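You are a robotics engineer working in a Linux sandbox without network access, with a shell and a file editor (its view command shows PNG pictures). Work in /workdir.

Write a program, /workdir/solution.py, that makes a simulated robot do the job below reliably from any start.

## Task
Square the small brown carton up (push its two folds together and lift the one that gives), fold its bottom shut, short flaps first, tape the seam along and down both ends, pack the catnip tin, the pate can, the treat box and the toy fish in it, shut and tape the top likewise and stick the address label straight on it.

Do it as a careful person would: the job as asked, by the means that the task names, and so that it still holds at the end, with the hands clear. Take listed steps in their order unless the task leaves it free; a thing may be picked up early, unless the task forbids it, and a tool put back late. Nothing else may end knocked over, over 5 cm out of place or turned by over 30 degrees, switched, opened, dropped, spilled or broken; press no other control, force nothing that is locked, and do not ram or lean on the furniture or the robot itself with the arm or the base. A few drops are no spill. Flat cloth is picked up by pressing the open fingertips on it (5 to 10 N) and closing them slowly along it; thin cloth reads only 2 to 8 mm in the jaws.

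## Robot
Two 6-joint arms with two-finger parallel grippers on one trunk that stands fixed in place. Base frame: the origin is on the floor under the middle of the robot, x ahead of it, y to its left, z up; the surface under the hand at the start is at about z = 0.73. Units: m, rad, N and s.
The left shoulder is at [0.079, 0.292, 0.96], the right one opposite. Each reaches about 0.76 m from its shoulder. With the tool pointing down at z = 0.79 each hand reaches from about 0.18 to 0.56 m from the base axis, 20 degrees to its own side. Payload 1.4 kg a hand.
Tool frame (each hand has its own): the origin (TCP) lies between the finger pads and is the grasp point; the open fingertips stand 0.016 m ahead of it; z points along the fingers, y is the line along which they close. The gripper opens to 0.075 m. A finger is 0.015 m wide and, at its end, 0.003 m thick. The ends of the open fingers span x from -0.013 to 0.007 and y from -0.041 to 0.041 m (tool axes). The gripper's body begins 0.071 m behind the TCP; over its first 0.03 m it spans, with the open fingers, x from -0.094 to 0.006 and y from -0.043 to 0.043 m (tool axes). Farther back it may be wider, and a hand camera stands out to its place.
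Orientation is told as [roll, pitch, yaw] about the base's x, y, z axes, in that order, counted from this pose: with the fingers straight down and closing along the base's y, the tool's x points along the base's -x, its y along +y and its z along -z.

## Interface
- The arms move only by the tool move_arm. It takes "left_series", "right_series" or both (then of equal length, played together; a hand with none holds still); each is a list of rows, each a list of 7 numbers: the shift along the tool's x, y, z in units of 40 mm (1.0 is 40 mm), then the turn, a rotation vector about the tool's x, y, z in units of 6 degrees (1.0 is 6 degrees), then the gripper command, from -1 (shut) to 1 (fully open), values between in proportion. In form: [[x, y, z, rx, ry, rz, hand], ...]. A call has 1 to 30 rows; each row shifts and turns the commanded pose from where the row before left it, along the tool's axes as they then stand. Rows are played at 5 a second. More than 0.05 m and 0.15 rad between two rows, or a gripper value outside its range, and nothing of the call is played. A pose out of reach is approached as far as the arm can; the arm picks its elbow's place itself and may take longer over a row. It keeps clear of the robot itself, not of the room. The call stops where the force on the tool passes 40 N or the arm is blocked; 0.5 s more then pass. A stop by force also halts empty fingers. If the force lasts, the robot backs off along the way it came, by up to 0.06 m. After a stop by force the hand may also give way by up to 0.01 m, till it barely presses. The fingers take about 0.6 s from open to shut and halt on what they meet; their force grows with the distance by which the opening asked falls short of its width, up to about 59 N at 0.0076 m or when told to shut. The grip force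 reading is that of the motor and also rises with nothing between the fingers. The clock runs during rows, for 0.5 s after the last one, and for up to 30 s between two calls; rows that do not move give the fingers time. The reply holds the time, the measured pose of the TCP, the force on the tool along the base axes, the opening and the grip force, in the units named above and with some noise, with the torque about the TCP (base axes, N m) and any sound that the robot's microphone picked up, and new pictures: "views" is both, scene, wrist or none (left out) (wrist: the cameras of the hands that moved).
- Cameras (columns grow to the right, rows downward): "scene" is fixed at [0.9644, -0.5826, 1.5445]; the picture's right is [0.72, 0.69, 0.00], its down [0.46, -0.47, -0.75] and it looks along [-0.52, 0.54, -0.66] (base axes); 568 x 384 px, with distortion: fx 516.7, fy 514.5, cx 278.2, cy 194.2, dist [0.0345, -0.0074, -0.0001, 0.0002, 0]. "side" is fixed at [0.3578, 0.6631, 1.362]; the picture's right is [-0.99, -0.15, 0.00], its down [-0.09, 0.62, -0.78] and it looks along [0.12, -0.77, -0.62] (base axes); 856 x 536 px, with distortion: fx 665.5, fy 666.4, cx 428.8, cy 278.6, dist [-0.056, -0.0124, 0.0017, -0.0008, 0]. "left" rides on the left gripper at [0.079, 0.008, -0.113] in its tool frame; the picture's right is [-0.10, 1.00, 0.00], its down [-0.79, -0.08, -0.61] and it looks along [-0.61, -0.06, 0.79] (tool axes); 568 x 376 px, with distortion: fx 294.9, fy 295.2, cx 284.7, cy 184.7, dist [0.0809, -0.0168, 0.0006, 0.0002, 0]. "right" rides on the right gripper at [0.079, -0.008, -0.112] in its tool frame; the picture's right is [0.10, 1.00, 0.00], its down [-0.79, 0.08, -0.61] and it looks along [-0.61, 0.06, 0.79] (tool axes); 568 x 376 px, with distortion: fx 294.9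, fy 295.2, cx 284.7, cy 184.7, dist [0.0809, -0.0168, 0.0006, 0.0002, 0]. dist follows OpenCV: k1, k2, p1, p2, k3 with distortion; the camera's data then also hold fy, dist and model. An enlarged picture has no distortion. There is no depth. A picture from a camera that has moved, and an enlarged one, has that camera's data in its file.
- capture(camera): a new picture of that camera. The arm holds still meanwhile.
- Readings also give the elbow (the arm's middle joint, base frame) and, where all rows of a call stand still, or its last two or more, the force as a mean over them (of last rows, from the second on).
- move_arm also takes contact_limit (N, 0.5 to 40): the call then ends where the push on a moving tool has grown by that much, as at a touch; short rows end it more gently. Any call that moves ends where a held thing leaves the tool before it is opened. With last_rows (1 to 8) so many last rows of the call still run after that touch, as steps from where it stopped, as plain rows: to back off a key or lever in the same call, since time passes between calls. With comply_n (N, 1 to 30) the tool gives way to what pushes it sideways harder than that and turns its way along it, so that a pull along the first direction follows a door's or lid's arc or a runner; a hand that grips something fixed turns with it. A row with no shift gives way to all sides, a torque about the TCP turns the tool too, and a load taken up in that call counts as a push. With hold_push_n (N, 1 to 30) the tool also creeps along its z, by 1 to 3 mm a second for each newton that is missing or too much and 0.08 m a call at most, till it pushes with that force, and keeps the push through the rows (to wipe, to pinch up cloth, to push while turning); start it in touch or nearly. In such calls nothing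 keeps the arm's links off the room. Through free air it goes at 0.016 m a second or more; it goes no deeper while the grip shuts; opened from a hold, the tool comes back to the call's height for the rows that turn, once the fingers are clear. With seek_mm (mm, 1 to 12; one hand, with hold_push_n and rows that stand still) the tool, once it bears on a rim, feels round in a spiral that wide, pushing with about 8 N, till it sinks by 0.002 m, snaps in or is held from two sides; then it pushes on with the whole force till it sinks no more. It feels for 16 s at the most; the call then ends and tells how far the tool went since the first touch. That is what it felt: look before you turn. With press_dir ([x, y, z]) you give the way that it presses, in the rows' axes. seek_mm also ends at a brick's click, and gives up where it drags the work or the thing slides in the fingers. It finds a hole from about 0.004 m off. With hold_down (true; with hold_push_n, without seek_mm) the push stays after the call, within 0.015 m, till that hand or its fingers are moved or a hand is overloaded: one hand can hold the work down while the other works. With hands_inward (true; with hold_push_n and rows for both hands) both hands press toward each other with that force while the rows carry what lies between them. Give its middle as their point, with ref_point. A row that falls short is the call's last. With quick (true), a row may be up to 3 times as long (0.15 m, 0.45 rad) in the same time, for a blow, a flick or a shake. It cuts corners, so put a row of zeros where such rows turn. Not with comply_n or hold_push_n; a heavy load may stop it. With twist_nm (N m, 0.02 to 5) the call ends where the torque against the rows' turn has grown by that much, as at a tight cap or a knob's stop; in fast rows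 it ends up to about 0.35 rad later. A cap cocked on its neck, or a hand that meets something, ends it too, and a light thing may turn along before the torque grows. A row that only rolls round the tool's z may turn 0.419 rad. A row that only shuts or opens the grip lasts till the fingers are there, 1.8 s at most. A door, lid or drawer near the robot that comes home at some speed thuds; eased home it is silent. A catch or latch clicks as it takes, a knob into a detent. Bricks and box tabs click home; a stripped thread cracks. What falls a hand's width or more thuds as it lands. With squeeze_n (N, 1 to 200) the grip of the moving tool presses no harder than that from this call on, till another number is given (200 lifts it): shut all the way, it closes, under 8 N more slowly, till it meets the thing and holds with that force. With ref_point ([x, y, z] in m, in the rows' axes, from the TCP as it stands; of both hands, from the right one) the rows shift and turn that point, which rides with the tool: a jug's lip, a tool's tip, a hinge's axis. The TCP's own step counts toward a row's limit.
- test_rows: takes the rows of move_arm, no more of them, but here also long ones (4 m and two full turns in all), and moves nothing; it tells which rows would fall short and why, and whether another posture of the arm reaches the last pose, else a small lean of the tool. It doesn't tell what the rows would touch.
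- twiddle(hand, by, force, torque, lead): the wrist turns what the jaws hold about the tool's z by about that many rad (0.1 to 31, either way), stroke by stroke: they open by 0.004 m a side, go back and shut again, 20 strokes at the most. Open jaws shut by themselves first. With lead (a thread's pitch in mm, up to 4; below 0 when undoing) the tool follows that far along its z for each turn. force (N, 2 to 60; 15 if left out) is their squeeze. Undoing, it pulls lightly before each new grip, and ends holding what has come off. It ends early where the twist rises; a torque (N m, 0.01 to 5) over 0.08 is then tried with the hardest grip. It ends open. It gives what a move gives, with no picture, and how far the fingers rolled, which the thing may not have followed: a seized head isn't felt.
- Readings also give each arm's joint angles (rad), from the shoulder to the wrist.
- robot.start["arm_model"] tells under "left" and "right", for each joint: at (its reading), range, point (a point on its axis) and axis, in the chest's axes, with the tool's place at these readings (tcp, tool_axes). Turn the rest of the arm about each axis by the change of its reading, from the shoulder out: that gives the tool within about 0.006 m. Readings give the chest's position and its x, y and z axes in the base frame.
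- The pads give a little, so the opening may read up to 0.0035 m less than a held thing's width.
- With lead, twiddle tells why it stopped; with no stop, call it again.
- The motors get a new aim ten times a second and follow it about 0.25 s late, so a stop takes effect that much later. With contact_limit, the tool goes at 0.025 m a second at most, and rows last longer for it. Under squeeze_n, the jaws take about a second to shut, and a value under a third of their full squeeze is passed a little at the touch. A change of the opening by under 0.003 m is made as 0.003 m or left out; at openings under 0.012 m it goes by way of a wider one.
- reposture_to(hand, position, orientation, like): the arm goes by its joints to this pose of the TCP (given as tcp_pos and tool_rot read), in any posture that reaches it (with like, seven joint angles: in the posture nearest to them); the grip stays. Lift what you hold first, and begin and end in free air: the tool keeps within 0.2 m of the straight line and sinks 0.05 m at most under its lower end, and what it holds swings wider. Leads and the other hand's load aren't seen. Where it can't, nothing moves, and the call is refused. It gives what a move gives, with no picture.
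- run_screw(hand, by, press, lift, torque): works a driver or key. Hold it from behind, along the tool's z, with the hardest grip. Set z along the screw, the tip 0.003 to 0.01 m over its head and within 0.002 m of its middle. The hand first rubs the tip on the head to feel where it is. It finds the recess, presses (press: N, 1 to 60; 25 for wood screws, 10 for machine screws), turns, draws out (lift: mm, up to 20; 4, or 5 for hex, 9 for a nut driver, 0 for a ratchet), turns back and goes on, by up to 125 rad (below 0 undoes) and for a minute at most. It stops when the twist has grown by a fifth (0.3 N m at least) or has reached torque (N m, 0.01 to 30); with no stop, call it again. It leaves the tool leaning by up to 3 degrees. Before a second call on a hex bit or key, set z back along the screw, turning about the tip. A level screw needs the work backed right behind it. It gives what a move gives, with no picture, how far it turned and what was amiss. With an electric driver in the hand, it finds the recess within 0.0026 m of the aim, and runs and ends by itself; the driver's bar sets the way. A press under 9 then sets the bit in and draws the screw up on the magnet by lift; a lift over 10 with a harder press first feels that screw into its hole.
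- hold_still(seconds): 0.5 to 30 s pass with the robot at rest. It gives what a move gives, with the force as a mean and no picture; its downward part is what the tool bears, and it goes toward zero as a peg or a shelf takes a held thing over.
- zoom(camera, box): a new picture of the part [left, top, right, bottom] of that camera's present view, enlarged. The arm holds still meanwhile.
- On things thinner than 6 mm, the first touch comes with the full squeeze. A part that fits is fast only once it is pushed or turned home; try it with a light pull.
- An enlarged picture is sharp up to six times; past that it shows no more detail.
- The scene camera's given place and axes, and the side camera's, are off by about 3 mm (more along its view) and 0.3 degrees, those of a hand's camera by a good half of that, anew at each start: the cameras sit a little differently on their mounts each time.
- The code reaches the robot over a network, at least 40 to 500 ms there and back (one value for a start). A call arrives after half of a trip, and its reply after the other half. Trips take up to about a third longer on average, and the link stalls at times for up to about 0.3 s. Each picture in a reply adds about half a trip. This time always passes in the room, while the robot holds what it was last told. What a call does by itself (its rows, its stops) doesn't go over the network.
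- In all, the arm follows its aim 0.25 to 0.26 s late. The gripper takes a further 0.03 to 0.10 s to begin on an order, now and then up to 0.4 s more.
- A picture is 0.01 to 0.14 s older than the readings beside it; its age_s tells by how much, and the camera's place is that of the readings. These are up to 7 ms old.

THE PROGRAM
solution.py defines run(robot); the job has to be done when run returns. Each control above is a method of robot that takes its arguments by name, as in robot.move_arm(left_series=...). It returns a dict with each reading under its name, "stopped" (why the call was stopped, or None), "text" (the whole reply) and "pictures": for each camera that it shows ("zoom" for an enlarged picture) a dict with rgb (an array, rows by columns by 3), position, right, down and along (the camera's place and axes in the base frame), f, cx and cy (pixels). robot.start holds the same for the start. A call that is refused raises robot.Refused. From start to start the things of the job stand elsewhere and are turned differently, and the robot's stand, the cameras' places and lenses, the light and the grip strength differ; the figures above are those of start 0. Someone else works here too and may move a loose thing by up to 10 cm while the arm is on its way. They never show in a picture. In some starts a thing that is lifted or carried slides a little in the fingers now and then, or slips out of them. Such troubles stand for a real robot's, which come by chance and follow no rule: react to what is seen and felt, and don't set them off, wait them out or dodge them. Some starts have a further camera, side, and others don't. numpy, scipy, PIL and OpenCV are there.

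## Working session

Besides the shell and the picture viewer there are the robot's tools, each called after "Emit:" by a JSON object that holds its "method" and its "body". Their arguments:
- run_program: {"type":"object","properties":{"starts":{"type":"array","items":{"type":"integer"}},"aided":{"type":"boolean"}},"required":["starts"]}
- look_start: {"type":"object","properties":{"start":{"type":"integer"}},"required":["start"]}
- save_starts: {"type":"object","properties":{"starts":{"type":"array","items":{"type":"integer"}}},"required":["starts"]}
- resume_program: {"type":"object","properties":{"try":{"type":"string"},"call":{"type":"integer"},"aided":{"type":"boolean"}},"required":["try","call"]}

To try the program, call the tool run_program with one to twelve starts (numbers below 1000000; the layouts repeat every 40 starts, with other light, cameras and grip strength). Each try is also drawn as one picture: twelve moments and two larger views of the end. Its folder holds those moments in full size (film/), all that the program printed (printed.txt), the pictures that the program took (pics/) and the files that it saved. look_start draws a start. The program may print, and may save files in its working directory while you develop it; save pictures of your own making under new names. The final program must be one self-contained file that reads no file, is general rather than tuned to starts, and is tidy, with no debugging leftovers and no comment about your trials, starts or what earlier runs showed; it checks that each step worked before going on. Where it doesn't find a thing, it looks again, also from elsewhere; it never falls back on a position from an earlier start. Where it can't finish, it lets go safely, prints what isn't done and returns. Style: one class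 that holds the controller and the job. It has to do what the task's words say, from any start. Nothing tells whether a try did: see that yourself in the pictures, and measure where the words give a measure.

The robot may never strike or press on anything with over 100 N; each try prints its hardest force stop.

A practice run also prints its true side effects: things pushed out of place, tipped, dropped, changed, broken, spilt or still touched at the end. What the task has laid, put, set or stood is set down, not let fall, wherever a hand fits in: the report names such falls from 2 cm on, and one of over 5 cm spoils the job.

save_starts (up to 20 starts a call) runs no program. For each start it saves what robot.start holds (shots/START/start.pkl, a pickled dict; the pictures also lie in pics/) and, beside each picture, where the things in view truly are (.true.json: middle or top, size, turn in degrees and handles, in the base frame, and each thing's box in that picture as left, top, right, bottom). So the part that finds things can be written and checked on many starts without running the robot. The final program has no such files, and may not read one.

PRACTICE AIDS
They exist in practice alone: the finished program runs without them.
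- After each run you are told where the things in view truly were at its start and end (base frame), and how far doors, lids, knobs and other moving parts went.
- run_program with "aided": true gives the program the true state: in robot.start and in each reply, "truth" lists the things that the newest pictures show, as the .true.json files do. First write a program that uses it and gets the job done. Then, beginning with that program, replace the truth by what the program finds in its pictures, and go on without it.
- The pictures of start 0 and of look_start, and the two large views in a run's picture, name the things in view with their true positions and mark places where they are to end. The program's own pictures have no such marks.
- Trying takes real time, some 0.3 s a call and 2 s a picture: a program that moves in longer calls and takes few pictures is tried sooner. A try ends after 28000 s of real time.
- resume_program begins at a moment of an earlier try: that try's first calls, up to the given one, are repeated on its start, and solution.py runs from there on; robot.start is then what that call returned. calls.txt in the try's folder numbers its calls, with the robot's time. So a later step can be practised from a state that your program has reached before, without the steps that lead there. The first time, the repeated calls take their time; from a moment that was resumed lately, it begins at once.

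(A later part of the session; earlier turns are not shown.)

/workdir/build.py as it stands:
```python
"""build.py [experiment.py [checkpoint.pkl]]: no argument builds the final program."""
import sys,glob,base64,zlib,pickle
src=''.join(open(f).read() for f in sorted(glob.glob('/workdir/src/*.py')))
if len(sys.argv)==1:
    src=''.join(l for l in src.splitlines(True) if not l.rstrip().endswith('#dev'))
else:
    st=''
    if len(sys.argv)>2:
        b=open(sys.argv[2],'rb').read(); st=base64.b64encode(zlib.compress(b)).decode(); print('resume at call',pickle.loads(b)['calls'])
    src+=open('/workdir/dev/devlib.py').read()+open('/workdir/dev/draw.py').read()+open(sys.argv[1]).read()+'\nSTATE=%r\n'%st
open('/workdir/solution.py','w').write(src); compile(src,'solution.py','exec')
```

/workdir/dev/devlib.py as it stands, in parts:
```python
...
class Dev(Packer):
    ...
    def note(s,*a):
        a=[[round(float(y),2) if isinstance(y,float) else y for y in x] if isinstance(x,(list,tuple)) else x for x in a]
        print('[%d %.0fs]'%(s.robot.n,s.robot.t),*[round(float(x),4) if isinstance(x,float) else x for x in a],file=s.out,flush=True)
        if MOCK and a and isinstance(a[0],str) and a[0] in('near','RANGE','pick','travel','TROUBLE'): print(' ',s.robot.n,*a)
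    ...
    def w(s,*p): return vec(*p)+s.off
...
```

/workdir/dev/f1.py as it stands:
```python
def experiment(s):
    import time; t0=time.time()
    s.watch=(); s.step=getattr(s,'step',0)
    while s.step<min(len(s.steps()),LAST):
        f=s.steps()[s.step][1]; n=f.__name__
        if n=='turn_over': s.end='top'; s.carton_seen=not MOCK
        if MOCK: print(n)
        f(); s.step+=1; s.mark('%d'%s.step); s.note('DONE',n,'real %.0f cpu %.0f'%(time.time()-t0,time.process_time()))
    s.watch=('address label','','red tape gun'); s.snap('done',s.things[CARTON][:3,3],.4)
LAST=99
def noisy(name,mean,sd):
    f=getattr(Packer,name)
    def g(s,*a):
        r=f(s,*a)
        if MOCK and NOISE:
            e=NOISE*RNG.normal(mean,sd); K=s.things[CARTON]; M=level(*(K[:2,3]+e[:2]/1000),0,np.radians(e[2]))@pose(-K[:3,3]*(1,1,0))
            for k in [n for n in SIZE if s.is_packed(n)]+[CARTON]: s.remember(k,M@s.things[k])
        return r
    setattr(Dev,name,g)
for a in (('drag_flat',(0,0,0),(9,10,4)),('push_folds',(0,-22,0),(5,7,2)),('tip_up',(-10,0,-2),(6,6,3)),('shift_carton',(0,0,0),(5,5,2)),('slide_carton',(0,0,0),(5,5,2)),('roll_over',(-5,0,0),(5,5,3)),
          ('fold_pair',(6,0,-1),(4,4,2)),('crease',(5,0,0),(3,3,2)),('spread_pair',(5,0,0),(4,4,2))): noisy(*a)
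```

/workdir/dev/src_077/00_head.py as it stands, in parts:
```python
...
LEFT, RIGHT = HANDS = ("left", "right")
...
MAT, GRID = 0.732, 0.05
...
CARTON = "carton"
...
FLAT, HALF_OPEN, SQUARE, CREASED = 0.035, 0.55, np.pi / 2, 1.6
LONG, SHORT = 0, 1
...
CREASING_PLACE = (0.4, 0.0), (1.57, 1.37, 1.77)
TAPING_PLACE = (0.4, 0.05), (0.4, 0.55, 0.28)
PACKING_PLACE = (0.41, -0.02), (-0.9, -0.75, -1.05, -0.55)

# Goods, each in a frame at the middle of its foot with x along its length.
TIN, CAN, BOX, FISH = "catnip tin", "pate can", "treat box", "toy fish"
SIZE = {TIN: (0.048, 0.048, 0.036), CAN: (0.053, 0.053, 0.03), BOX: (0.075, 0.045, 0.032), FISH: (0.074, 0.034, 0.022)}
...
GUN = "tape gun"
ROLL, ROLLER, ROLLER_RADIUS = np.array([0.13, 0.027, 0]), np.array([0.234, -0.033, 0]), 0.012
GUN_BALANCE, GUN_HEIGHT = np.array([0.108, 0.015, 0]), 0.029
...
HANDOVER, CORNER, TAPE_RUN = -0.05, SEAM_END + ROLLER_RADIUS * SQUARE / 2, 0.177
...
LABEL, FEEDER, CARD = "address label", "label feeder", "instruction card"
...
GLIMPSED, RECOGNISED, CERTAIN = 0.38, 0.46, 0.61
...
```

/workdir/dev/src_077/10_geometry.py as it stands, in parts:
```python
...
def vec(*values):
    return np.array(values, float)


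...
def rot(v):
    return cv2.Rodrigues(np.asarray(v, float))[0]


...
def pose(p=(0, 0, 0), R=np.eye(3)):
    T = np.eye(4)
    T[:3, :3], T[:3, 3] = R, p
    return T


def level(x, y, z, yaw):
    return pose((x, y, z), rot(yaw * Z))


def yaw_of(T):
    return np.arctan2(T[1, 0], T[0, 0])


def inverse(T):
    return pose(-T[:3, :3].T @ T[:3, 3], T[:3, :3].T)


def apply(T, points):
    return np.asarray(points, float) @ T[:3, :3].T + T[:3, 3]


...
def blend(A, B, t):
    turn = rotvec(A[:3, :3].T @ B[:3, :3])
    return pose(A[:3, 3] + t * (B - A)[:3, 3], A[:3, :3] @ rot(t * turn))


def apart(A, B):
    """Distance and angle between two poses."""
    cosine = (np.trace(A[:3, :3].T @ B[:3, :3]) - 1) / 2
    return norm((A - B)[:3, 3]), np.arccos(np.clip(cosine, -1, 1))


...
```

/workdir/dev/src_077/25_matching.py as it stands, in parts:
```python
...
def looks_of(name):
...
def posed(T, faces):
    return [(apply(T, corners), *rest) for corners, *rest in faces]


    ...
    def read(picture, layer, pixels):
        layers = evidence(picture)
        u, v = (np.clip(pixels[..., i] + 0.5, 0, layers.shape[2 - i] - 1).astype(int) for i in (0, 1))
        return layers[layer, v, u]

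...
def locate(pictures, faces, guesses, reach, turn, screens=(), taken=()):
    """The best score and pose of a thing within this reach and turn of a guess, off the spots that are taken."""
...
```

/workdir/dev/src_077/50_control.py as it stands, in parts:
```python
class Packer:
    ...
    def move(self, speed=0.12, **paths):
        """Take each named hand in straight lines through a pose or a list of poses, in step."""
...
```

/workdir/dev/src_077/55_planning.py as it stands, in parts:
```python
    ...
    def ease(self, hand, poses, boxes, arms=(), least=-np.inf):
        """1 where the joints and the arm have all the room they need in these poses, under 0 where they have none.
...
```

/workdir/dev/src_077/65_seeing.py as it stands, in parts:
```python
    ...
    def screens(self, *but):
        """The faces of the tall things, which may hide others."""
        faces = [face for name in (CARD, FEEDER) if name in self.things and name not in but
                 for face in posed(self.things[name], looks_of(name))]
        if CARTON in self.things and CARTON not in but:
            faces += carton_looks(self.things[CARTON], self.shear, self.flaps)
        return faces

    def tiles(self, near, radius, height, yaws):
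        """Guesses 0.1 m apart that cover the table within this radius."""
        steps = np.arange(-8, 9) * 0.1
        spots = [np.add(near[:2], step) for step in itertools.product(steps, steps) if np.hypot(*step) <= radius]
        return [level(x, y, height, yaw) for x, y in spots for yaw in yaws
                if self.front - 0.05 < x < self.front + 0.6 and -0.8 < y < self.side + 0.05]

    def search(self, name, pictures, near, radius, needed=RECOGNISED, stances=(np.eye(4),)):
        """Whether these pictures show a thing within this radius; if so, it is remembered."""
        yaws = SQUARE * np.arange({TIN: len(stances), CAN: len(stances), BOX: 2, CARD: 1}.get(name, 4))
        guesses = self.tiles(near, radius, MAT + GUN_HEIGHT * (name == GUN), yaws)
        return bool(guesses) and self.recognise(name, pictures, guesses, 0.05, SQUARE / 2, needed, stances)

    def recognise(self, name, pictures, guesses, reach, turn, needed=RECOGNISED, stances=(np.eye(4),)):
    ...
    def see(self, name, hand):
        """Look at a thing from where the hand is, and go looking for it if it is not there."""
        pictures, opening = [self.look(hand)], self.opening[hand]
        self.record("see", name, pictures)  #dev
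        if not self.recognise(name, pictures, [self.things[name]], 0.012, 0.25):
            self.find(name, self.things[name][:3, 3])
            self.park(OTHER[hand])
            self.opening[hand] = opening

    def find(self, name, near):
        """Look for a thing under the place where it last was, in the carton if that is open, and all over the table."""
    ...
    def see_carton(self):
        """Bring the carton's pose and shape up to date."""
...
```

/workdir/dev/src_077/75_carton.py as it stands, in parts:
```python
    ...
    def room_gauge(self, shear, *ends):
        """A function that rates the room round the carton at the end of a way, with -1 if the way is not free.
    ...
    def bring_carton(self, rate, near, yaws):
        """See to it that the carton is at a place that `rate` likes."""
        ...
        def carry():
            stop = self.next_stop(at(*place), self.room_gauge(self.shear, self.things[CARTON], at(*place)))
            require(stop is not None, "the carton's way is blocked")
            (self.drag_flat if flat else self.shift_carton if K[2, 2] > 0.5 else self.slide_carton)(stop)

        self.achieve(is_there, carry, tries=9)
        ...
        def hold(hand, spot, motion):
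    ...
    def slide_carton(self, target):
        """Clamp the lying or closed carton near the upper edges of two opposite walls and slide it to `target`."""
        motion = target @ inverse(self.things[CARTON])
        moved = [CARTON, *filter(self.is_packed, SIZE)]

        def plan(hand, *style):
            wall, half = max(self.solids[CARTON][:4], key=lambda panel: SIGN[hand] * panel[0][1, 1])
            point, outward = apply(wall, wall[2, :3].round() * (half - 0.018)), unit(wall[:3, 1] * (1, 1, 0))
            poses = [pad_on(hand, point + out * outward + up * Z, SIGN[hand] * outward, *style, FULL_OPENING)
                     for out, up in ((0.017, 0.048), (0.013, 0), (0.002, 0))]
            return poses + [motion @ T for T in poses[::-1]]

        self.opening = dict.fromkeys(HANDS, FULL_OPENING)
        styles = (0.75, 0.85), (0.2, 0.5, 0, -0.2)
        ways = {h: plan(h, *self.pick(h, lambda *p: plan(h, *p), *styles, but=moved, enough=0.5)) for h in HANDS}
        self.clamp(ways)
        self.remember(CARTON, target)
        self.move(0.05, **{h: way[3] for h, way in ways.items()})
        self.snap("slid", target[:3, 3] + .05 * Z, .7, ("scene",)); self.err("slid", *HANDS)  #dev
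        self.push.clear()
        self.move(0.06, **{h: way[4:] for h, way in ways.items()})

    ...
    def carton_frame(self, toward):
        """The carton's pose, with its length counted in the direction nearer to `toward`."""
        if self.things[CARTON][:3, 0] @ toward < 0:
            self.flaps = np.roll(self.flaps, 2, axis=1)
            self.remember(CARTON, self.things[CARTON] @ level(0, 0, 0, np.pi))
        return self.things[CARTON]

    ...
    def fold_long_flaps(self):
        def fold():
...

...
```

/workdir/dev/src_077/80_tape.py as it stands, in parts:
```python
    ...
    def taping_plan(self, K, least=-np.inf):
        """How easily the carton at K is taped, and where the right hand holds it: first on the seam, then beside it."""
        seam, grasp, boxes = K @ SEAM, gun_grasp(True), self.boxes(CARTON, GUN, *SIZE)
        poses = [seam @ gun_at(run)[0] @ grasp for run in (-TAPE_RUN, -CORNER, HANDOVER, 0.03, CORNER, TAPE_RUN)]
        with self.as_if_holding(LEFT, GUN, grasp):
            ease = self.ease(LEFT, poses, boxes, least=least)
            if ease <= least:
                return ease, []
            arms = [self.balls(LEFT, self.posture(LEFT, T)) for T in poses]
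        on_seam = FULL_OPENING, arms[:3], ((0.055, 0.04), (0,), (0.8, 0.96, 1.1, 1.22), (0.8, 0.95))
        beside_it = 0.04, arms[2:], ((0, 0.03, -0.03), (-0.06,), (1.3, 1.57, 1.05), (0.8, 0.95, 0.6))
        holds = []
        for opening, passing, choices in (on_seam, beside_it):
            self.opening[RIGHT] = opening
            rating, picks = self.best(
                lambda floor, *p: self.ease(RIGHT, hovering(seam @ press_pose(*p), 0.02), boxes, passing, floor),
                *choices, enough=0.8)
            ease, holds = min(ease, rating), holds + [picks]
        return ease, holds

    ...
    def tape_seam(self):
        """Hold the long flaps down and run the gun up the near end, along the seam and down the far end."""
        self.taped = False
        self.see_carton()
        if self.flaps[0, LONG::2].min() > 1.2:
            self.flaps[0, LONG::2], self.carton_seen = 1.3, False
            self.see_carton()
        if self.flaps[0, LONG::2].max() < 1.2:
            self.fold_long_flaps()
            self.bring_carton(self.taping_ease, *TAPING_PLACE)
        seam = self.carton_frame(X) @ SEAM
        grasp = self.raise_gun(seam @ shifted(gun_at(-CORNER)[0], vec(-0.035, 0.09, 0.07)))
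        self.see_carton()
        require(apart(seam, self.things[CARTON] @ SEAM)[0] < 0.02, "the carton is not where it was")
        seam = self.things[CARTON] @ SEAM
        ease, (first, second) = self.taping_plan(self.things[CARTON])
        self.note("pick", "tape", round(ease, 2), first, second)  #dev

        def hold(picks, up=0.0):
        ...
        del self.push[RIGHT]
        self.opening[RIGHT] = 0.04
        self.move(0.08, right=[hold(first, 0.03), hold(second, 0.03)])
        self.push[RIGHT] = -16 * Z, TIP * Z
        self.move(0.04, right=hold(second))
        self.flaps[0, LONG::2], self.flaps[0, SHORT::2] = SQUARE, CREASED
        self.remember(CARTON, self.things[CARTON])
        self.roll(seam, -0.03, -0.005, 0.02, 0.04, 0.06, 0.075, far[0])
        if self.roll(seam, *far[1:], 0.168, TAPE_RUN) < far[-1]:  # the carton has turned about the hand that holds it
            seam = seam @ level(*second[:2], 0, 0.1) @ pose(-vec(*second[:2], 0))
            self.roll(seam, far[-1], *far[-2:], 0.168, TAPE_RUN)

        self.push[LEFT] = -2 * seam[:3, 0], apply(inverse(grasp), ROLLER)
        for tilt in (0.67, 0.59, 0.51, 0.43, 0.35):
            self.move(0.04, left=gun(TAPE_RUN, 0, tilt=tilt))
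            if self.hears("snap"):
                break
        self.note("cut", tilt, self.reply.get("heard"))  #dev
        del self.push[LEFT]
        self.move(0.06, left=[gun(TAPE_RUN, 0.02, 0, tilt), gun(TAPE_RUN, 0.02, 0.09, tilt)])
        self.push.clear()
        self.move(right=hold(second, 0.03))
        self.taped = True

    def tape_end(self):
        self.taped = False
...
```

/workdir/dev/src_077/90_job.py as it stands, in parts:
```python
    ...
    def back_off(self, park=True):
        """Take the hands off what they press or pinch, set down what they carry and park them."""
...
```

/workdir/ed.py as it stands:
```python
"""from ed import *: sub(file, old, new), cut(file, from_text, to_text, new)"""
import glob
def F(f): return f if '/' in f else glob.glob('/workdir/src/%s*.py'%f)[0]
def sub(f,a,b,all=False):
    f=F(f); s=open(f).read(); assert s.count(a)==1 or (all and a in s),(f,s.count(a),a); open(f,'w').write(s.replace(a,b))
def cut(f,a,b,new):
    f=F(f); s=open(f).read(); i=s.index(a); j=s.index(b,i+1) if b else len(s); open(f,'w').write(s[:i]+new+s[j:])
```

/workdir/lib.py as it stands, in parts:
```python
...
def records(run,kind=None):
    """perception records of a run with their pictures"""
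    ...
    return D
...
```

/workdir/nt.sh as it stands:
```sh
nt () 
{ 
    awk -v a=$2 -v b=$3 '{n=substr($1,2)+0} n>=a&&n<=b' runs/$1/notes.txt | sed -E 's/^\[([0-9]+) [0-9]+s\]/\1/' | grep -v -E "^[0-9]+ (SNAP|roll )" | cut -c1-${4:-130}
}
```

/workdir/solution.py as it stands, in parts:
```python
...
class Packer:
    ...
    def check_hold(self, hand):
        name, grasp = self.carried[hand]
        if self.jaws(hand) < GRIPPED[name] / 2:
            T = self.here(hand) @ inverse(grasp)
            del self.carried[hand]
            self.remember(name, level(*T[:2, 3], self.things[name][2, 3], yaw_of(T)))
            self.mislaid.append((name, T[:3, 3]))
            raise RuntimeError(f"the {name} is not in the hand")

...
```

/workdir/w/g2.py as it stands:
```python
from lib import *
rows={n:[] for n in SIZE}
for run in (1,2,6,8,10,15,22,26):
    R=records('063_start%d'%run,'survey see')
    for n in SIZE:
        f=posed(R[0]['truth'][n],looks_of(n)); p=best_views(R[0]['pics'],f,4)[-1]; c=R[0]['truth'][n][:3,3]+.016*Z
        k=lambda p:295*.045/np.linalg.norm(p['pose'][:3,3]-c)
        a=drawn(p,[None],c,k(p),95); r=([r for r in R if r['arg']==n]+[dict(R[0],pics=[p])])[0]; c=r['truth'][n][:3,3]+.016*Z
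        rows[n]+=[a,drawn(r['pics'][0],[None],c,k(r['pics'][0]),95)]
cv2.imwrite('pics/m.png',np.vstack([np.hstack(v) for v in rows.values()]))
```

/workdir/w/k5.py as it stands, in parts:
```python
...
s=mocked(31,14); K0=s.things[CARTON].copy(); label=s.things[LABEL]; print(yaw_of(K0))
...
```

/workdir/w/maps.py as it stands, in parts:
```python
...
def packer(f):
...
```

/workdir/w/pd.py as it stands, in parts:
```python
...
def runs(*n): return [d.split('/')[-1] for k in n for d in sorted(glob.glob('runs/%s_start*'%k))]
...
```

```bash
cd /workdir; python3 - <<'E'
from ed import *
sub('65','''CAN: len(stances), BOX: 2, CARD: 1}.get(name, 4))
        guesses = self.tiles(near, radius, MAT + GUN_HEIGHT * (name == GUN), yaws)
        return bool(guesses) and self.recognise(name, pictures, guesses, 0.05, SQUARE / 2, needed, stances)
''','''CAN: len(stances), BOX: 2, CARD: 1, GUN: 1}.get(name, 4))
        guesses = self.tiles(near, radius, MAT + GUN_HEIGHT * (name == GUN), yaws)
        if guesses and name == GUN:
            return self.search_gun(pictures, guesses, needed)
        return bool(guesses) and self.recognise(name, pictures, guesses, 0.05, SQUARE / 2, needed, stances)

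    def search_gun(self, pictures, guesses, needed):
        """Look for the gun's roll, and then for its handle, which alone tells how it is turned."""
        faces = posed(pose(-ROLL), looks_of(GUN))
        _, roll = locate(pictures, faces[5:], guesses, 0.05, 0, self.screens())
        turned = [roll @ level(0, 0, 0, yaw) for yaw in SQUARE / 2 * np.arange(8)]
        score, T = locate(pictures, faces[:5], turned, 0.009, SQUARE / 4, self.screens() + posed(roll, faces[5:]))
        self.note("handle", round(_, 2), round(score, 2))  #dev
        return score > GLIMPSED and self.recognise(GUN, pictures, [T @ pose(-ROLL)], 0.012, 0.25, needed)
''')
sub('65','self.find(name, self.things[name][:3, 3])\n            self.park','self.find(name, apply(self.things[name], GUN_BALANCE * (name == GUN)))\n            self.park')
sub('70','self.mislaid.append((name, T[:3, 3]))','self.mislaid.append((name, apply(T, GUN_BALANCE * (name == GUN))))')
E
cat > w/n3.py <<'E'
from w.pd import *
import sys,time,multiprocessing as mp
def one(run):
    out=[]
    try: R=records(run,'survey find')
    except Exception as e: return []
    for r in R:
        if r['kind']=='find' and r['arg']!=GUN: continue
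        try: s=packer(r)
        except Exception: continue
        old=s.things[GUN]; N=[]; s.note=lambda *a:N.append(a); P=r['pics']; t=time.process_time()
        if r['kind']=='survey':
            s.things.pop(CARTON); ok=s.search(GUN,P,vec(s.front+.25,s.side-.35,MAT),.55)
        else:
            if len(P)>2: continue
            ok=s.search(GUN,P,apply(old,GUN_BALANCE),.15 if len(P)==1 else .3)
        d,a=apart(old,s.things[GUN])
        out.append((r['kind'],run,r['n'],len(P),bool(ok),N[0][1],N[0][2],N[1][2] if len(N)>1 else 0,round(d*1000,1),round(np.degrees(a),1),s.things[GUN][:2,3].round(3),round(np.degrees(yaw_of(s.things[GUN]))),round(time.process_time()-t,1)))
    return out
with mp.Pool(2) as P: O=sum(P.map(one,runs(*sys.argv[1].split()),1),[])
L=np.array([o[4:10]+o[-1:] for o in O if o[0]=='survey'],float); print(len(L),'ok roll handle all d a t'); print(np.percentile(L,(0,3,10,50,90,100),axis=0).round(2))
for o in O:
    if o[0]=='find' and (not o[1].endswith('077_start101') or o[2]<600) or not o[4] or o[8]>3: print(*o)
E
time ./r w/n3.py "067 069 070 071 073 075 077"
```

```text
76 ok roll handle all d a t
[[ 1.    0.5   0.73  0.71  0.1   0.    4.2 ]
 [ 1.    0.52  0.74  0.74  0.1   0.    4.2 ]
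 [ 1.    0.74  0.76  0.75  0.2   0.    4.4 ]
 [ 1.    0.78  0.78  0.78  0.4   0.2   5.15]
 [ 1.    0.81  0.82  0.8   1.75  0.95  5.4 ]
 [ 1.    0.84  0.83  0.82 20.9   8.8   5.9 ]]
survey 067_start16 42 26 True 0.75 0.79 0.76 8.1 3.4 [0.386 0.437] -4 5.6
survey 069_start24 42 26 True 0.77 0.8 0.76 20.9 8.8 [0.386 0.434] 1 5.2
find 069_start28 314 1 False 0.38 0.0 0 0.0 0.0 [0.302 0.52 ] -75 0.4
find 069_start28 317 2 False 0.3 0.13 0 0.0 0.0 [0.302 0.52 ] -75 0.9
survey 069_start37 42 26 True 0.79 0.81 0.79 9.7 4.3 [0.382 0.414] -1 5.5
find 069_start60 809 1 True 0.69 0.69 0.68 41.2 20.7 [0.27  0.482] -50 0.5
find 069_start79 791 1 True 0.74 0.82 0.77 76.8 7.4 [0.532 0.473] -117 0.7
find 070_start151 361 1 False 0.4 0.13 0 0.0 0.0 [0.152 0.579] -47 0.5
find 070_start151 364 2 False 0.13 0.13 0 0.0 0.0 [0.152 0.579] -47 1.0
survey 070_start51 42 26 True 0.78 0.77 0.77 20.2 8.2 [0.362 0.501] -15 5.5
find 070_start81 401 1 False 0.22 0.0 0 0.0 0.0 [0.439 0.388] -116 0.5
find 070_start81 403 2 False 0.26 0.1 0 0.0 0.0 [0.439 0.388] -116 1.0
survey 071_start108 42 26 True 0.79 0.8 0.78 17.8 8.0 [0.393 0.362] -1 5.2
survey 073_start64 42 26 True 0.79 0.8 0.78 12.6 5.6 [0.385 0.437] 0 4.2
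find 075_start92 313 1 False 0.43 0.06 0 0.0 0.0 [0.465 0.28 ] -140 0.5
find 075_start92 316 2 False 0.37 0.22 0 0.0 0.0 [0.465 0.28 ] -140 1.0
find 075_start92 340 1 False 0.43 0.05 0 0.0 0.0 [0.465 0.28 ] -140 0.5
find 075_start92 343 2 False 0.36 0.21 0 0.0 0.0 [0.465 0.28 ] -140 1.0
find 075_start92 363 1 False 0.43 0.05 0 0.0 0.0 [0.465 0.28 ] -140 0.5
find 075_start92 366 2 False 0.36 0.12 0 0.0 0.0 [0.465 0.28 ] -140 1.0
find 075_start92 386 1 False 0.43 0.06 0 0.0 0.0 [0.465 0.28 ] -140 0.6
find 075_start92 389 2 False 0.37 0.22 0 0.0 0.0 [0.465 0.28 ] -140 1.2
find 075_start92 409 1 False 0.43 0.05 0 0.0 0.0 [0.465 0.28 ] -140 0.6
find 075_start92 412 2 False 0.36 0.21 0 0.0 0.0 [0.465 0.28 ] -140 1.2
find 075_start92 432 1 False 0.42 0.06 0 0.0 0.0 [0.465 0.28 ] -140 0.5
find 075_start92 435 2 False 0.36 0.22 0 0.0 0.0 [0.465 0.28 ] -140 0.9
find 075_start92 455 1 False 0.43 0.05 0 0.0 0.0 [0.465 0.28 ] -140 0.5
find 075_start92 458 2 False 0.36 0.22 0 0.0 0.0 [0.465 0.28 ] -140 1.1
survey 075_start96 42 26 True 0.76 0.77 0.77 8.9 4.2 [0.386 0.442] -6 5.3
find 075_start98 203 1 True 0.81 0.79 0.79 1.0 0.4 [0.319 0.262] 6 0.6
find 077_start101 457 1 True 0.74 0.76 0.76 47.4 14.6 [0.304 0.518] -58 0.6
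find 077_start101 469 1 False 0.47 0.1 0 0.0 0.0 [0.518 0.382] 150 0.5
find 077_start101 472 2 False 0.43 0.1 0 0.0 0.0 [0.518 0.382] 150 1.0
find 077_start101 503 1 False 0.78 0.06 0 0.0 0.0 [0.459 0.53 ] -133 0.5
find 077_start101 510 1 True 0.76 0.7 0.73 214.6 111.3 [0.301 0.516] -58 0.5
find 077_start101 519 1 False 0.78 0.14 0 0.0 0.0 [0.447 0.303] 103 0.5
find 077_start101 527 1 False 0.6 0.11 0 0.0 0.0 [0.279 0.351] 20 0.5
find 077_start101 529 2 True 0.7 0.75 0.71 167.7 79.0 [0.301 0.517] -59 1.2
find 077_start101 548 1 False 0.28 0.51 0.32 0.0 0.0 [0.483 0.485] -151 0.6
find 077_start101 550 2 False 0.32 0.5 0.35 0.0 0.0 [0.483 0.485] -151 1.1
find 077_start101 578 1 True 0.74 0.65 0.69 49.1 9.3 [0.255 0.547] -50 0.5
find 077_start101 588 1 False 0.41 0.0 0 0.0 0.0 [0.472 0.402] 138 0.5
find 077_start101 590 2 False 0.64 0.0 0 0.0 0.0 [0.472 0.402] 138 0.9
find 077_start101 598 1 True 0.8 0.7 0.78 217.5 112.8 [0.256 0.549] -51 0.5
find 077_start101 606 1 False 0.58 0.16 0 0.0 0.0 [0.475 0.409] 142 0.6
find 077_start101 614 1 False 0.53 0.32 0 0.0 0.0 [0.465 0.545] -156 0.5
find 077_start101 617 2 False 0.77 0.12 0 0.0 0.0 [0.465 0.545] -156 1.1
find 077_start101 625 1 True 0.81 0.68 0.79 216.6 112.2 [0.255 0.548] -50 0.6
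find 077_start101 638 1 False 0.46 0.05 0 0.0 0.0 [0.468 0.397] 135 0.5
find 077_start101 640 2 False 0.67 0.04 0 0.0 0.0 [0.468 0.397] 135 1.0
find 077_start101 648 1 True 0.81 0.72 0.79 217.9 113.7 [0.255 0.547] -50 0.5
find 077_start101 657 1 False 0.46 0.0 0 0.0 0.0 [0.459 0.383] 128 0.5
find 077_start101 659 2 False 0.63 0.0 0 0.0 0.0 [0.459 0.383] 128 1.0
find 077_start101 678 1 False 0.81 0.12 0 0.0 0.0 [0.342 0.345] 69 0.5
find 077_start101 685 1 False 0.15 0.06 0 0.0 0.0 [0.492 0.479] 171 0.5
find 077_start101 688 2 False 0.35 0.18 0 0.0 0.0 [0.492 0.479] 171 1.0
find 077_start101 711 1 False 0.14 0.16 0 0.0 0.0 [0.25 0.54] -43 0.5
find 077_start101 713 2 False 0.15 0.12 0 0.0 0.0 [0.25 0.54] -43 0.9
find 077_start101 742 1 False 0.18 0.16 0 0.0 0.0 [0.25 0.54] -43 0.4
find 077_start101 744 2 False 0.21 0.11 0 0.0 0.0 [0.25 0.54] -43 0.9
real	4m0.678s
user	7m6.604s
sys	0m5.748s
```

```bash
cd /workdir; for r in 067_start16 069_start24 069_start37 070_start51 071_start108 073_start64 075_start96; do echo $r $(grep "see tape gun" runs/$r/notes.txt | head -2 | cut -d']' -f2-); done; for r in 069_start28:305:345 070_start151:355:385 070_start81:395:425; do IFS=: read a b c <<< "$r"; echo == $a; . ./nt.sh; nt $a $b $c | grep "tape gun" | cut -c1-100; done
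```

```text
067_start16 see tape gun 0.76 [0.386 0.445] -7 see tape gun 0.66 [0.384 0.429] 0
069_start24 see tape gun 0.77 [0.384 0.455] -7 see tape gun 0.62 [0.385 0.439] 0
069_start37 see tape gun 0.79 [0.385 0.404] 4 see tape gun 0.56 [0.386 0.408] 3
070_start51 see tape gun 0.77 [0.363 0.481] -7 see tape gun 0.6 [0.362 0.482] -7
071_start108 see tape gun 0.79 [0.391 0.379] -9 see tape gun 0.64 [0.392 0.362] 0
073_start64 see tape gun 0.79 [0.383 0.449] -6 see tape gun 0.64 [0.386 0.439] 0
075_start96 see tape gun 0.76 [0.385 0.433] -2 see tape gun 0.62 [0.384 0.429] 0
== 069_start28
312 see tape gun 0.29 [0.295 0.525] -67 
314 see tape gun 0.2 [0.353 0.458] 15 
317 see tape gun 0.19 [0.327 0.297] 68 
320 see tape gun 0.0 [ 0.582 -0.351] 55 
323 see tape gun 0.22 [ 0.223 -0.581] 1 
325 see tape gun 0.27 [ 0.344 -0.569] -164 
328 see tape gun 0.16 [ 0.359 -0.028] 79 
330 see tape gun 0.25 [0.33  0.524] -90 
330 TROUBLE the tape gun is nowhere to be seen find < attempt < find < see < attempt < see < pick_up
342 see tape gun 0.67 [0.303 0.51 ] -76 
== 070_start151
359 see tape gun 0.24 [0.134 0.577] -32 
361 see tape gun 0.32 [0.172 0.652] -36 
364 see tape gun 0.17 [0.082 0.639] 98 
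367 see tape gun 0.06 [0.427 0.027] -55 
369 see tape gun 0.16 [ 0.322 -0.51 ] 53 
372 see tape gun 0.13 [ 0.495 -0.445] 143 
374 see tape gun 0.18 [0.424 0.061] 23 
376 see tape gun 0.17 [0.528 0.213] -146 
376 TROUBLE the tape gun is nowhere to be seen find < attempt < find < see < attempt < see < pick_up
== 070_start81
401 see tape gun 0.17 [0.521 0.213] -170 
403 see tape gun 0.25 [0.224 0.263] -87 
405 see tape gun 0.22 [0.177 0.026] 44 
407 see tape gun 0.17 [ 0.385 -0.435] -171 
409 see tape gun 0.18 [ 0.385 -0.435] -171 
411 see tape gun 0.54 [0.564 0.032] 149 
417 TROUBLE the tape gun is out of reach carry < achieve
418 TROUBLE the tape gun is out of reach carry < achieve
419 TROUBLE the tape gun is out of reach carry < achieve
420 TROUBLE the tape gun is out of reach carry < achieve
421 TROUBLE the tape gun is out of reach carry < achieve
422 TROUBLE the tape gun is out of reach carry < achieve
```

```bash
cd /workdir; python3 - <<'E'
from ed import *
sub('65','[T @ pose(-ROLL)], 0.012, 0.25, needed)','[T @ pose(-ROLL)], 0.004, 0.03, needed)')
E
time ./r w/n3.py "067 069 070 071 073 075 077" | grep -v False
```

```text
76 ok roll handle all d a t
[[ 1.    0.5   0.73  0.72  0.    0.    4.6 ]
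 [ 1.    0.52  0.74  0.74  0.1   0.    4.8 ]
 [ 1.    0.74  0.76  0.75  0.1   0.    4.9 ]
 [ 1.    0.78  0.78  0.78  0.45  0.1   5.3 ]
 [ 1.    0.81  0.82  0.8   1.65  0.75  5.7 ]
 [ 1.    0.84  0.83  0.83 21.1   8.1   6.  ]]
survey 067_start16 42 26 True 0.75 0.79 0.75 18.3 8.1 [0.385 0.427] 1 5.3
survey 069_start24 42 26 True 0.77 0.8 0.76 17.2 7.4 [0.384 0.437] 0 5.5
find 069_start60 809 1 True 0.69 0.69 0.67 41.3 21.0 [0.271 0.483] -50 0.6
find 069_start79 791 1 True 0.74 0.82 0.78 77.0 7.4 [0.533 0.473] -117 0.6
survey 070_start51 42 26 True 0.78 0.77 0.77 21.1 8.0 [0.362 0.502] -15 5.7
survey 071_start108 42 26 True 0.79 0.8 0.78 17.9 8.0 [0.393 0.362] -1 5.5
survey 073_start64 42 26 True 0.79 0.8 0.78 12.8 5.7 [0.386 0.437] 0 5.7
survey 075_start96 42 26 True 0.76 0.77 0.76 6.8 3.1 [0.386 0.427] 1 4.6
find 075_start98 203 1 True 0.81 0.79 0.79 1.0 0.4 [0.319 0.262] 6 0.6
find 077_start101 457 1 True 0.74 0.76 0.76 47.1 14.4 [0.304 0.518] -58 0.6
find 077_start101 510 1 True 0.76 0.7 0.74 214.4 111.1 [0.301 0.516] -59 0.6
find 077_start101 529 2 True 0.7 0.75 0.71 167.4 78.8 [0.301 0.517] -59 1.1
find 077_start101 578 1 True 0.74 0.65 0.69 49.3 8.8 [0.256 0.549] -50 0.5
find 077_start101 598 1 True 0.8 0.7 0.79 217.6 112.6 [0.256 0.549] -50 0.5
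find 077_start101 625 1 True 0.81 0.68 0.79 216.6 112.3 [0.255 0.548] -50 0.5
find 077_start101 648 1 True 0.81 0.72 0.79 218.1 114.0 [0.256 0.548] -50 0.5
real	3m58.754s
user	7m26.067s
sys	0m4.686s
```

```bash
cd /workdir; cat src/50_control* | sed -n 1,175p; grep -n "def pad_on" -A10 src/10*; grep -n "def blend" -A6 src/10*
```

```text
class Packer:
    """The controller of both arms and the job that they do."""

    def __init__(self, robot):
        self.robot = robot
        self.reply = robot.start
        self.command = {h: read_pose(self.reply, h) for h in HANDS}
        self.goal = {h: joints_for(h, self.command[h]) for h in HANDS}
        self.opening = {h: FULL_OPENING for h in HANDS}
        self.drift = {h: np.zeros(6) for h in HANDS}  # the way each joint last moved, -1 to 1
        self.trim = {h: np.zeros(6) for h in HANDS}
        self.push = {}  # by hand: a force to exert, and its place in the tool's frame
        self.carried = {}  # by hand: a thing's name, and the tool's pose in that thing's frame
        self.errors = {h: np.zeros(16) for h in HANDS}
        self.mount = {h: inverse(self.command[h]) @ stated_pose(self.reply["pictures"][h]) for h in HANDS}
        self.tint, self.lens, self.pictures = dict.fromkeys(HANDS), {}, []
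        self.things, self.mislaid, self.vain_searches = {}, [], 0
        self.solids = {"table": [(pose((0.7, 0, MAT - 0.02)), vec(0.55, 1, 0.02))],
                       "stand": [(pose(middle), vec(*half)) for middle, half in STAND]}
        self.front, self.side = 0.15, 0.6  # the mat's near and left edges
        self.shear, self.flaps = FLAT, np.zeros((2, 4))
        self.carton_seen = self.taped = self.label_laid = self.label_pressed = False
        self.gun_home = self.gun_rest = self.label_hold = None

    # ------------------------------------------------------------ where the hands are

    def effort(self, hand, q):
        """Joint torques for what the hand carries and pushes."""
        forces = [self.push[hand]] if hand in self.push else []
        if hand in self.carried:
            name, grasp = self.carried[hand]
            forces.append((WEIGHT[name] * Z, apply(inverse(grasp), GUN_BALANCE * (name == GUN))))
        return sum((force @ jacobian(hand, q, point)[:3] for force, point in forces), np.zeros(6))

    def joints(self, hand):
        q = joints_for(hand, read_pose(self.reply, hand))
        return q - BACKLASH * self.drift[hand] - FLEX * self.effort(hand, q)

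    def here(self, hand):
        """Where the tool truly is."""
        return true_pose(hand, self.joints(hand), self.errors[hand])

    def aim(self, hand):
        """Where the tool was last sent."""
        return true_pose(hand, self.goal[hand], self.errors[hand])

    def solve(self, hand, T):
        return true_joints(hand, T, self.errors[hand])

    # ------------------------------------------------------------ moving

    def order(self, hand, q):
        """The pose to command so that the joints come to rest at q."""
        q = np.clip(q + max(JOINT_LOW[2] - q[2], 0) * vec(0, -0.5, 1, -0.5, 0, 0), JOINT_LOW, JOINT_HIGH)
        step = q - self.goal[hand]
        drift = np.clip(self.drift[hand] + step / 0.004, -1, 1)
        self.trim[hand] = self.trim[hand] * np.exp(-abs(step) / 0.3 - abs(drift - self.drift[hand]))
        self.goal[hand], self.drift[hand] = q, drift
        weight, effort = own_weight(hand, q), self.effort(hand, q)
        friction = FRICTION + FRICTION_PER_NM * abs(weight) + BACKLASH
        lead = SAG * weight + effort * (1 / STIFFNESS + FLEX) + 0.9 * friction * drift + self.trim[hand]
        return chain(hand, np.clip(q + lead, JOINT_LOW, JOINT_HIGH))[0]

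    def send(self, tracks, again=3, **options):
        """Play joint tracks of equal length, one entry a row.

        A call also ends at a mere jolt, or when something slides between the jaws. The rest is then played,
        unless a hand is off its way or has lost what it held, and the reason of the stop is returned.
        """
        require(min(joint_margin(q) for track in tracks.values() for q in track) > -0.3, "a pose is out of reach")
        self.carton_seen = False
        rows, entry_of_row = {h: [] for h in tracks}, []
        for index, entries in enumerate(zip(*tracks.values())):
            orders = {h: self.order(h, q) for h, q in zip(tracks, entries)}
            parts = 1 + int(max(max(np.divide(apart(self.command[h], T), (0.048, 0.145))) for h, T in orders.items()))
            entry_of_row += [index] * parts
            for hand, T in orders.items():
                begin = self.command[hand]
                for part in range(1, parts + 1):
                    reached = blend(begin, T, part / parts)
                    step = inverse(self.command[hand]) @ reached
                    grip = -1 if hand in self.carried else np.clip(2 * self.opening[hand] / FULL_OPENING - 1, -1, 1)
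                    rows[hand].append(np.r_[step[:3, 3] / 0.04, rotvec(step[:3, :3]) / np.radians(6), grip].tolist())
                    self.command[hand] = reached
        for first in range(0, len(entry_of_row), 30):
            self.reply = self.robot.move_arm(**{h + "_series": r[first:first + 30] for h, r in rows.items()}, **options)
            stop = self.reply["stopped"] or "".join(re.findall("out of reach.*", self.reply["text"]))
            if not stop:
                continue
            tracks = {h: tracks.get(h, [self.goal[h]] * (entry_of_row[-1] + 1)) for h in HANDS}
            self.take_up(anchored="now the measured one" in stop)
            row = re.search(r"row (\d+)", stop)
            index = entry_of_row[min(first + int(row[1]), len(entry_of_row)) - 1] if row else -1
            astray = max(apart(self.here(h), true_pose(h, tracks[h][index], self.errors[h]))[0] for h in HANDS)
            require(again and (astray < 0.03 or "left the tool" in stop), f"a move did not finish: {stop}")
            for hand in list(self.carried):
                self.reply = self.robot.hold_still(seconds=1)
                self.check_hold(hand)
            rest = {h: [*track[index:], track[-1]] for h, track in tracks.items()}
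            return self.send(rest, again - 1, **options) or stop

    def take_up(self, anchored):
        """Go on from where a stopped call has left both hands."""
        for hand in HANDS:
            self.drift[hand], self.trim[hand] = np.zeros(6), np.zeros(6)
            self.command[hand], self.goal[hand] = read_pose(self.reply, hand), self.joints(hand)
            if not anchored:
                with contextlib.suppress(self.robot.Refused):
                    self.robot.reposture_to(hand=hand, position=self.reply[hand + "_tcp_pos"],
                                            orientation=self.reply[hand + "_tool_rot"])

    def move(self, speed=0.12, **paths):
        """Take each named hand in straight lines through a pose or a list of poses, in step."""
        paths = {h: [self.aim(h)] + (p if isinstance(p, list) else [p]) for h, p in paths.items()}
        tracks = {h: [] for h in paths}
        for leg in range(len(next(iter(paths.values()))) - 1):
            length = max(max(np.multiply(apart(p[leg], p[leg + 1]), (1, 0.25))) for p in paths.values())
            count = max(1, int(np.ceil(length / (0.2 * speed) - 0.01)))
            for hand, p in paths.items():
                tracks[hand] += [self.solve(hand, blend(p[leg], p[leg + 1], (i + 1) / count)) for i in range(count)]
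        return self.send(tracks)

    def turn_joints(self, **ends):
        count = 2 + int(max(np.max(abs(q - self.goal[h])) for h, q in ends.items()) / 0.1)
        self.send({h: np.linspace(self.goal[h], q, count + 1)[1:] for h, q in ends.items()})

    def stay(self, *hands, rows=1, **options):
        """Give the hands time, and their present push and opening."""
        self.send({h: [self.goal[h]] * rows for h in hands}, **options)

    def settle(self, *hands, point=TIP * Z, within=0.0015, tries=4):
        """Work off what friction has left between a point of each tool and its aim.

        Joints go on in their last direction where that will do, as turning one back is less exact.
        """
        scale = vec(1, 1, 1, 0.07, 0.07, 0.07)
        for _ in range(tries):
            late = []
            for hand in hands:
                here, aim, q = self.here(hand), self.aim(hand), self.joints(hand)
                error = scale * np.r_[apply(aim, point) - apply(here, point), rotvec(aim[:3, :3] @ here[:3, :3].T)]
                if norm(error) < within:
                    continue
                way = np.where(self.drift[hand] < 0, -1.0, 1.0)
                J = scale[:, None] * jacobian(hand, q, point) * way
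                steps = nnls(np.vstack([np.c_[J, -J], np.diag([0.03] * 6 + [0.12] * 6)]), np.r_[error, np.zeros(12)])[0]
                onward, back = np.minimum(steps[:6], 0.04), np.minimum(steps[6:], 0.04)
                turned = back > 0.0025
                self.trim[hand] = np.where(turned, q - self.goal[hand] - way * back, self.trim[hand] + way * onward)
                self.drift[hand] = np.where(turned, -way, np.where(onward > 0.001, way, self.drift[hand]))
                late.append(hand)
            if not late:
                return
            self.stay(*late)

    def grip(self, squeeze=200, **openings):
        """Set the jaws of each named hand and give them time."""
        self.opening.update(openings)
        self.stay(*openings, rows=2, squeeze_n=squeeze)

    def jaws(self, hand):
        return self.reply[hand + "_opening"]

    def hears(self, sound):
        return sound in str(self.reply.get("heard"))

    def lag(self, hand):
        """From where the fingertips are to where they were sent."""
        return apply(self.aim(hand), TIP * Z) - apply(self.here(hand), TIP * Z)
78:def pad_on(hand, point, across, tilt, lean, opening):
79-    """Tool pose with the end of the outer finger's pad on `point`, for two hands that face each other.
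80-
81-    `across` runs from the right hand to the left. The fingers `tilt` toward the other hand and `lean` ahead.
82-    """
83-    along = -SIGN[hand] * across * np.sin(tilt) - rot(-lean * across) @ Z * np.cos(tilt)
84-    return tool(point, along, across) @ pose((0.002, -SIGN[hand] * opening / 2, 0))
85-
86-
87-def grasp_on(name, yaw, tilt=0.0, lean=0.0):
88-    """Tool pose in the frame of one of the goods. The camera is toward `yaw`; `tilt` raises it."""
60:def blend(A, B, t):
61-    turn = rotvec(A[:3, :3].T @ B[:3, :3])
62-    return pose(A[:3, 3] + t * (B - A)[:3, 3], A[:3, :3] @ rot(t * turn))
63-
64-
65-def apart(A, B):
66-    """Distance and angle between two poses."""
```

```bash
cd /workdir; python3 - <<'E'
from ed import *
sub('75','''            (self.drag_flat if flat else self.shift_carton if K[2, 2] > 0.5 else self.slide_carton)(stop)
''','''            is_open = K[2, 2] > 0.5 and self.flaps[0, LONG::2].min() < 0.6
            (self.drag_flat if flat else self.shift_carton if is_open else self.slide_carton)(stop)
''')
sub('75','''        """Clamp the lying or closed carton near the upper edges of two opposite walls and slide it to `target`."""
        motion = target @ inverse(self.things[CARTON])
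        moved = [CARTON, *filter(self.is_packed, SIZE)]
''','''        """Clamp the lying or closed carton near the upper edges of two opposite walls and slide it toward `target`."""
        K = self.things[CARTON]
        target = blend(K, target, 0.55 / max(0.55, apart(K, target)[1]))
        motion, moved = target @ inverse(K), [CARTON, *filter(self.is_packed, SIZE)]
        self.note("pick", "slide", K[:2, 3], round(np.degrees(yaw_of(K))), "to", target[:2, 3], round(np.degrees(yaw_of(target))))  #dev
''')
sub('80','''            ease = self.ease(LEFT, poses, boxes, least=least)
            if ease <= least:''','''            ease = min(self.ease(LEFT, poses, boxes, least=least), 10 * (ARMS_MEET - yaw_of(K)))
            if ease <= least:''')
sub('00','''TAPING_PLACE = (0.4, 0.05), (0.4, 0.55, 0.28)
''','''TAPING_PLACE = (0.4, 0.05), (0.4, 0.55, 0.28)
ARMS_MEET = 0.65  # the carton's yaw at which the arm that tapes would meet the arm that holds
''')
cut('80','        if self.roll(seam, *far[1:], 0.168','\n        self.push[LEFT] = -2','''        laid_to = self.roll(seam, *far[1:], 0.168, TAPE_RUN)
''')
sub('80','''        self.move(right=hold(second, 0.03))
        self.taped = True
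''','''        self.move(right=hold(second, 0.03))
        self.taped = laid_to >= far[-1]
        self.note("laid to", laid_to, self.taped)  #dev
''')
E
sed -n 60,90p src/00_head.py; grep -n "taping_plan\|taping_ease" src/* | cut -c1-140; python3 w/m7.py 071 073 075 | grep "^far" | cut -c1-150; cat mockall.sh sm.sh
```

```text
WORK_CENTRE = np.array([0.45, 0.0, 0.85])

# Carton.
CARTON = "carton"
LENGTH, WIDTH, BOARD, FLAP, SLOT = 0.21, 0.15, 0.0035, 0.076, 0.002
LONG_HINGE, SHORT_HINGE = 0.0507, 0.047
FLAT, HALF_OPEN, SQUARE, CREASED = 0.035, 0.55, np.pi / 2, 1.6
LONG, SHORT = 0, 1
UPRIGHT, UPTURNED, ON_LONG_WALL, ON_SHORT_WALL = STANCES = range(4)
SPRING_BACK, SETTING = 0.59, 6  # a crease keeps this part of the angle at which it is held for so many seconds
FLAP_SQUEEZE = 25
FOLD_OPENING = {LEFT: 0.0, RIGHT: 0.0093}
FOLD_FORCE = (0.21, 0.35, 0.52, 0.79, 1.05, 1.31, 1.57, 1.83), (18, 15, 12, 9, 7, 6, 5, 4)  # by the walls' angle
# Where the arms like to have the carton for each step: a spot, and headings of its length.
SQUARING_PLACE = (0.44, 0.03), (-1.57, -1.37, -1.77, -2.0)
CREASING_PLACE = (0.4, 0.0), (1.57, 1.37, 1.77)
TAPING_PLACE = (0.4, 0.05), (0.4, 0.55, 0.28)
ARMS_MEET = 0.65  # the carton's yaw at which the arm that tapes would meet the arm that holds
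PACKING_PLACE = (0.41, -0.02), (-0.9, -0.75, -1.05, -0.55)

# Goods, each in a frame at the middle of its foot with x along its length.
TIN, CAN, BOX, FISH = "catnip tin", "pate can", "treat box", "toy fish"
SIZE = {TIN: (0.048, 0.048, 0.036), CAN: (0.053, 0.053, 0.03), BOX: (0.075, 0.045, 0.032), FISH: (0.074, 0.034, 0.022)}
# Their places along and across the carton leave the short flaps room to be creased. Then come the way that each
# slides up to its neighbour, and the tool's tilt.
STOWAGE = {FISH: (0.053, -0.031, 0, 0.3), BOX: (-0.016, -0.031, 0.013, 0.15),
           TIN: (-0.025, 0.032, 0.003, 0.15), CAN: (0.028, 0.032, -0.011, 0.15)}
PACKING_LEAN, SPREADING = 0.22, (-0.25, -0.55, -0.85, -1.1)
ROUND = TIN, CAN
SOFT_SQUEEZE, HOVER = 10, 0.06

src/75_carton.py:596:            self.bring_carton(self.taping_ease, *TAPING_PLACE)
src/80_tape.py:45:    def taping_plan(self, K, least=-np.inf):
src/80_tape.py:65:    def taping_ease(self, K, least):
src/80_tape.py:66:        return self.taping_plan(K, least)[0]
src/80_tape.py:149:            self.bring_carton(self.taping_ease, *TAPING_PLACE)
src/80_tape.py:155:        ease, (first, second) = self.taping_plan(self.things[CARTON])
far .rr.r 39 
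far .r..r 20 
far .r.r. 3 
far r.r.. 2 [('071:87b', [118, 116, 114, 114, 115], -49, '0.59 snap'), ('073:70b', [118, 119, 118, 118, 118], -43, '0.67 rip, snap')]
far rr..r 1 [('073:175b', [118, 119, 119, 119, 119], -46, '0.59 snap')]
far .r... 1 [('075:98b', [122, 116, 114, 115, 115], -46, '0.51 snap')]
#!/bin/sh
# mockall.sh layouts...: problems of the kinematic smoke test
echo "$@" | tr ' ' '\n' | OMP_NUM_THREADS=1 OPENBLAS_NUM_THREADS=1 xargs -P2 -I{} sh -c 'timeout 250 python3 -u mock.py {} > /tmp/mock_{}.txt 2>&1'
for n in "$@"; do awk -v n=$n '/^[a-z_]+$/{s=$0} /TROUBLE|RANGE|near|room -/{ $1=""; if(!seen[$0]++ && c[s]++<2) print n, s, $0} /^mock ok/{ok=1} END{if(!ok) print n, s, "unfinished"}' /tmp/mock_$n.txt; done | sed 's/np.float64//g; s/ require <.*//' | cut -c1-130
#!/bin/sh
# sm.sh RUN: one compact line per event of each start
for d in $(ls -d runs/$1_start* | sort -t t -k3 -n); do echo "== $d: $(grep DONE $d/notes.txt | tail -1)"; grep -E "TROUBLE|FAIL${2:+|$2}" $d/notes.txt | grep -v "too much" | sed -E 's/ (require|check_hold|send) <//g; s/ < achieve.*//; s/line [0-9]+, in //g; s/ < experiment < run//; s/^\[([0-9]+) [0-9]+s\]/\1/; s/TROUBLE //; s/; the commanded pose is now the measured one//' | cut -c1-${3:-170}; done
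```

```bash
cd /workdir; python3 - <<'E'
from ed import *
sub('80','''            self.fold_long_flaps()
            self.bring_carton(self.taping_ease, *TAPING_PLACE)
''','''            self.fold_long_flaps()
        self.bring_carton(self.taping_ease, *TAPING_PLACE)
''')
s=open('dev/f1.py').read()
s=s.replace("        if MOCK: print(n)\n","""        if MOCK: print(n)
        if n=='tape_end': provoke(s)
""")
s+='''
def provoke(s):
    rng=np.random.default_rng(s.robot.n)
    for k in range(2):
        s.see_carton(); K=s.carton_frame(X); room=s.room_gauge(s.shear,K)
        for _ in range(100):
            T=pose(K[:3,3]+np.r_[rng.uniform(-.03,.05),rng.uniform(-.08,.08),0],rot(rng.uniform(-.5,.5)*Z)@K[:3,:3])
            if T[0,3]>s.front+.08 and room(blend(K,T,.5),T)>.5 and np.max(np.divide(apart(K,T),(.05,.32)))>1: break
        try: s.slide_carton(T)
        except RuntimeError as e: s.note('provoke failed',str(e))
        s.back_off()
        s.bring_carton(s.taping_ease,*TAPING_PLACE)
'''
open('dev/g2.py','w').write(s)
E
python3 build.py dev/g2.py; NOISE=1 sh mockall.sh 21 5 12 30; grep -h "pick slide\|provoke" /tmp/mock_21.txt /tmp/mock_5.txt | cut -c1-100
```

```text
21 tape_end  travel left room -0.007215506513989826
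21 tape_end  travel left room -0.007365820118432068
21 stick_label  near {'arms': 0}
5 tape_end  travel left room -0.007963061303887478
5 tape_end  travel left room -0.00412066870530511
5 stick_label  near {'arms': -1}
12 tape_end  travel left room -0.005486238157841199
12 tape_end  travel left room -0.007067397007699233
12 stick_label  near {'arms': 1}
30 tape_end  travel left room -0.009032276642802727
30 tape_end  TROUBLE the left arm has no room for its next move
  196 pick slide [0.408 0.039] 27 to [ 0.452 -0.023] 0
  205 pick slide [ 0.454 -0.012] 1 to [0.396 0.04 ] 23
  214 pick slide [0.401 0.036] 25 to [0.448 0.105] 44
  495 pick slide [0.417 0.037] 26 to [0.436 0.093] 34
  504 pick slide [0.437 0.085] 34 to [0.477 0.125] 53
  160 pick slide [0.404 0.043] 17 to [ 0.402 -0.036] 16
  169 pick slide [ 0.413 -0.031] 17 to [ 0.42  -0.043] -3
  178 pick slide [ 0.419 -0.047] -7 to [0.396 0.04 ] 23
  469 pick slide [0.393 0.028] 22 to [0.403 0.104] 6
  478 pick slide [0.406 0.106] 8 to [0.388 0.099] -15
  487 pick slide [0.383 0.095] -13 to [0.394 0.047] 18
```

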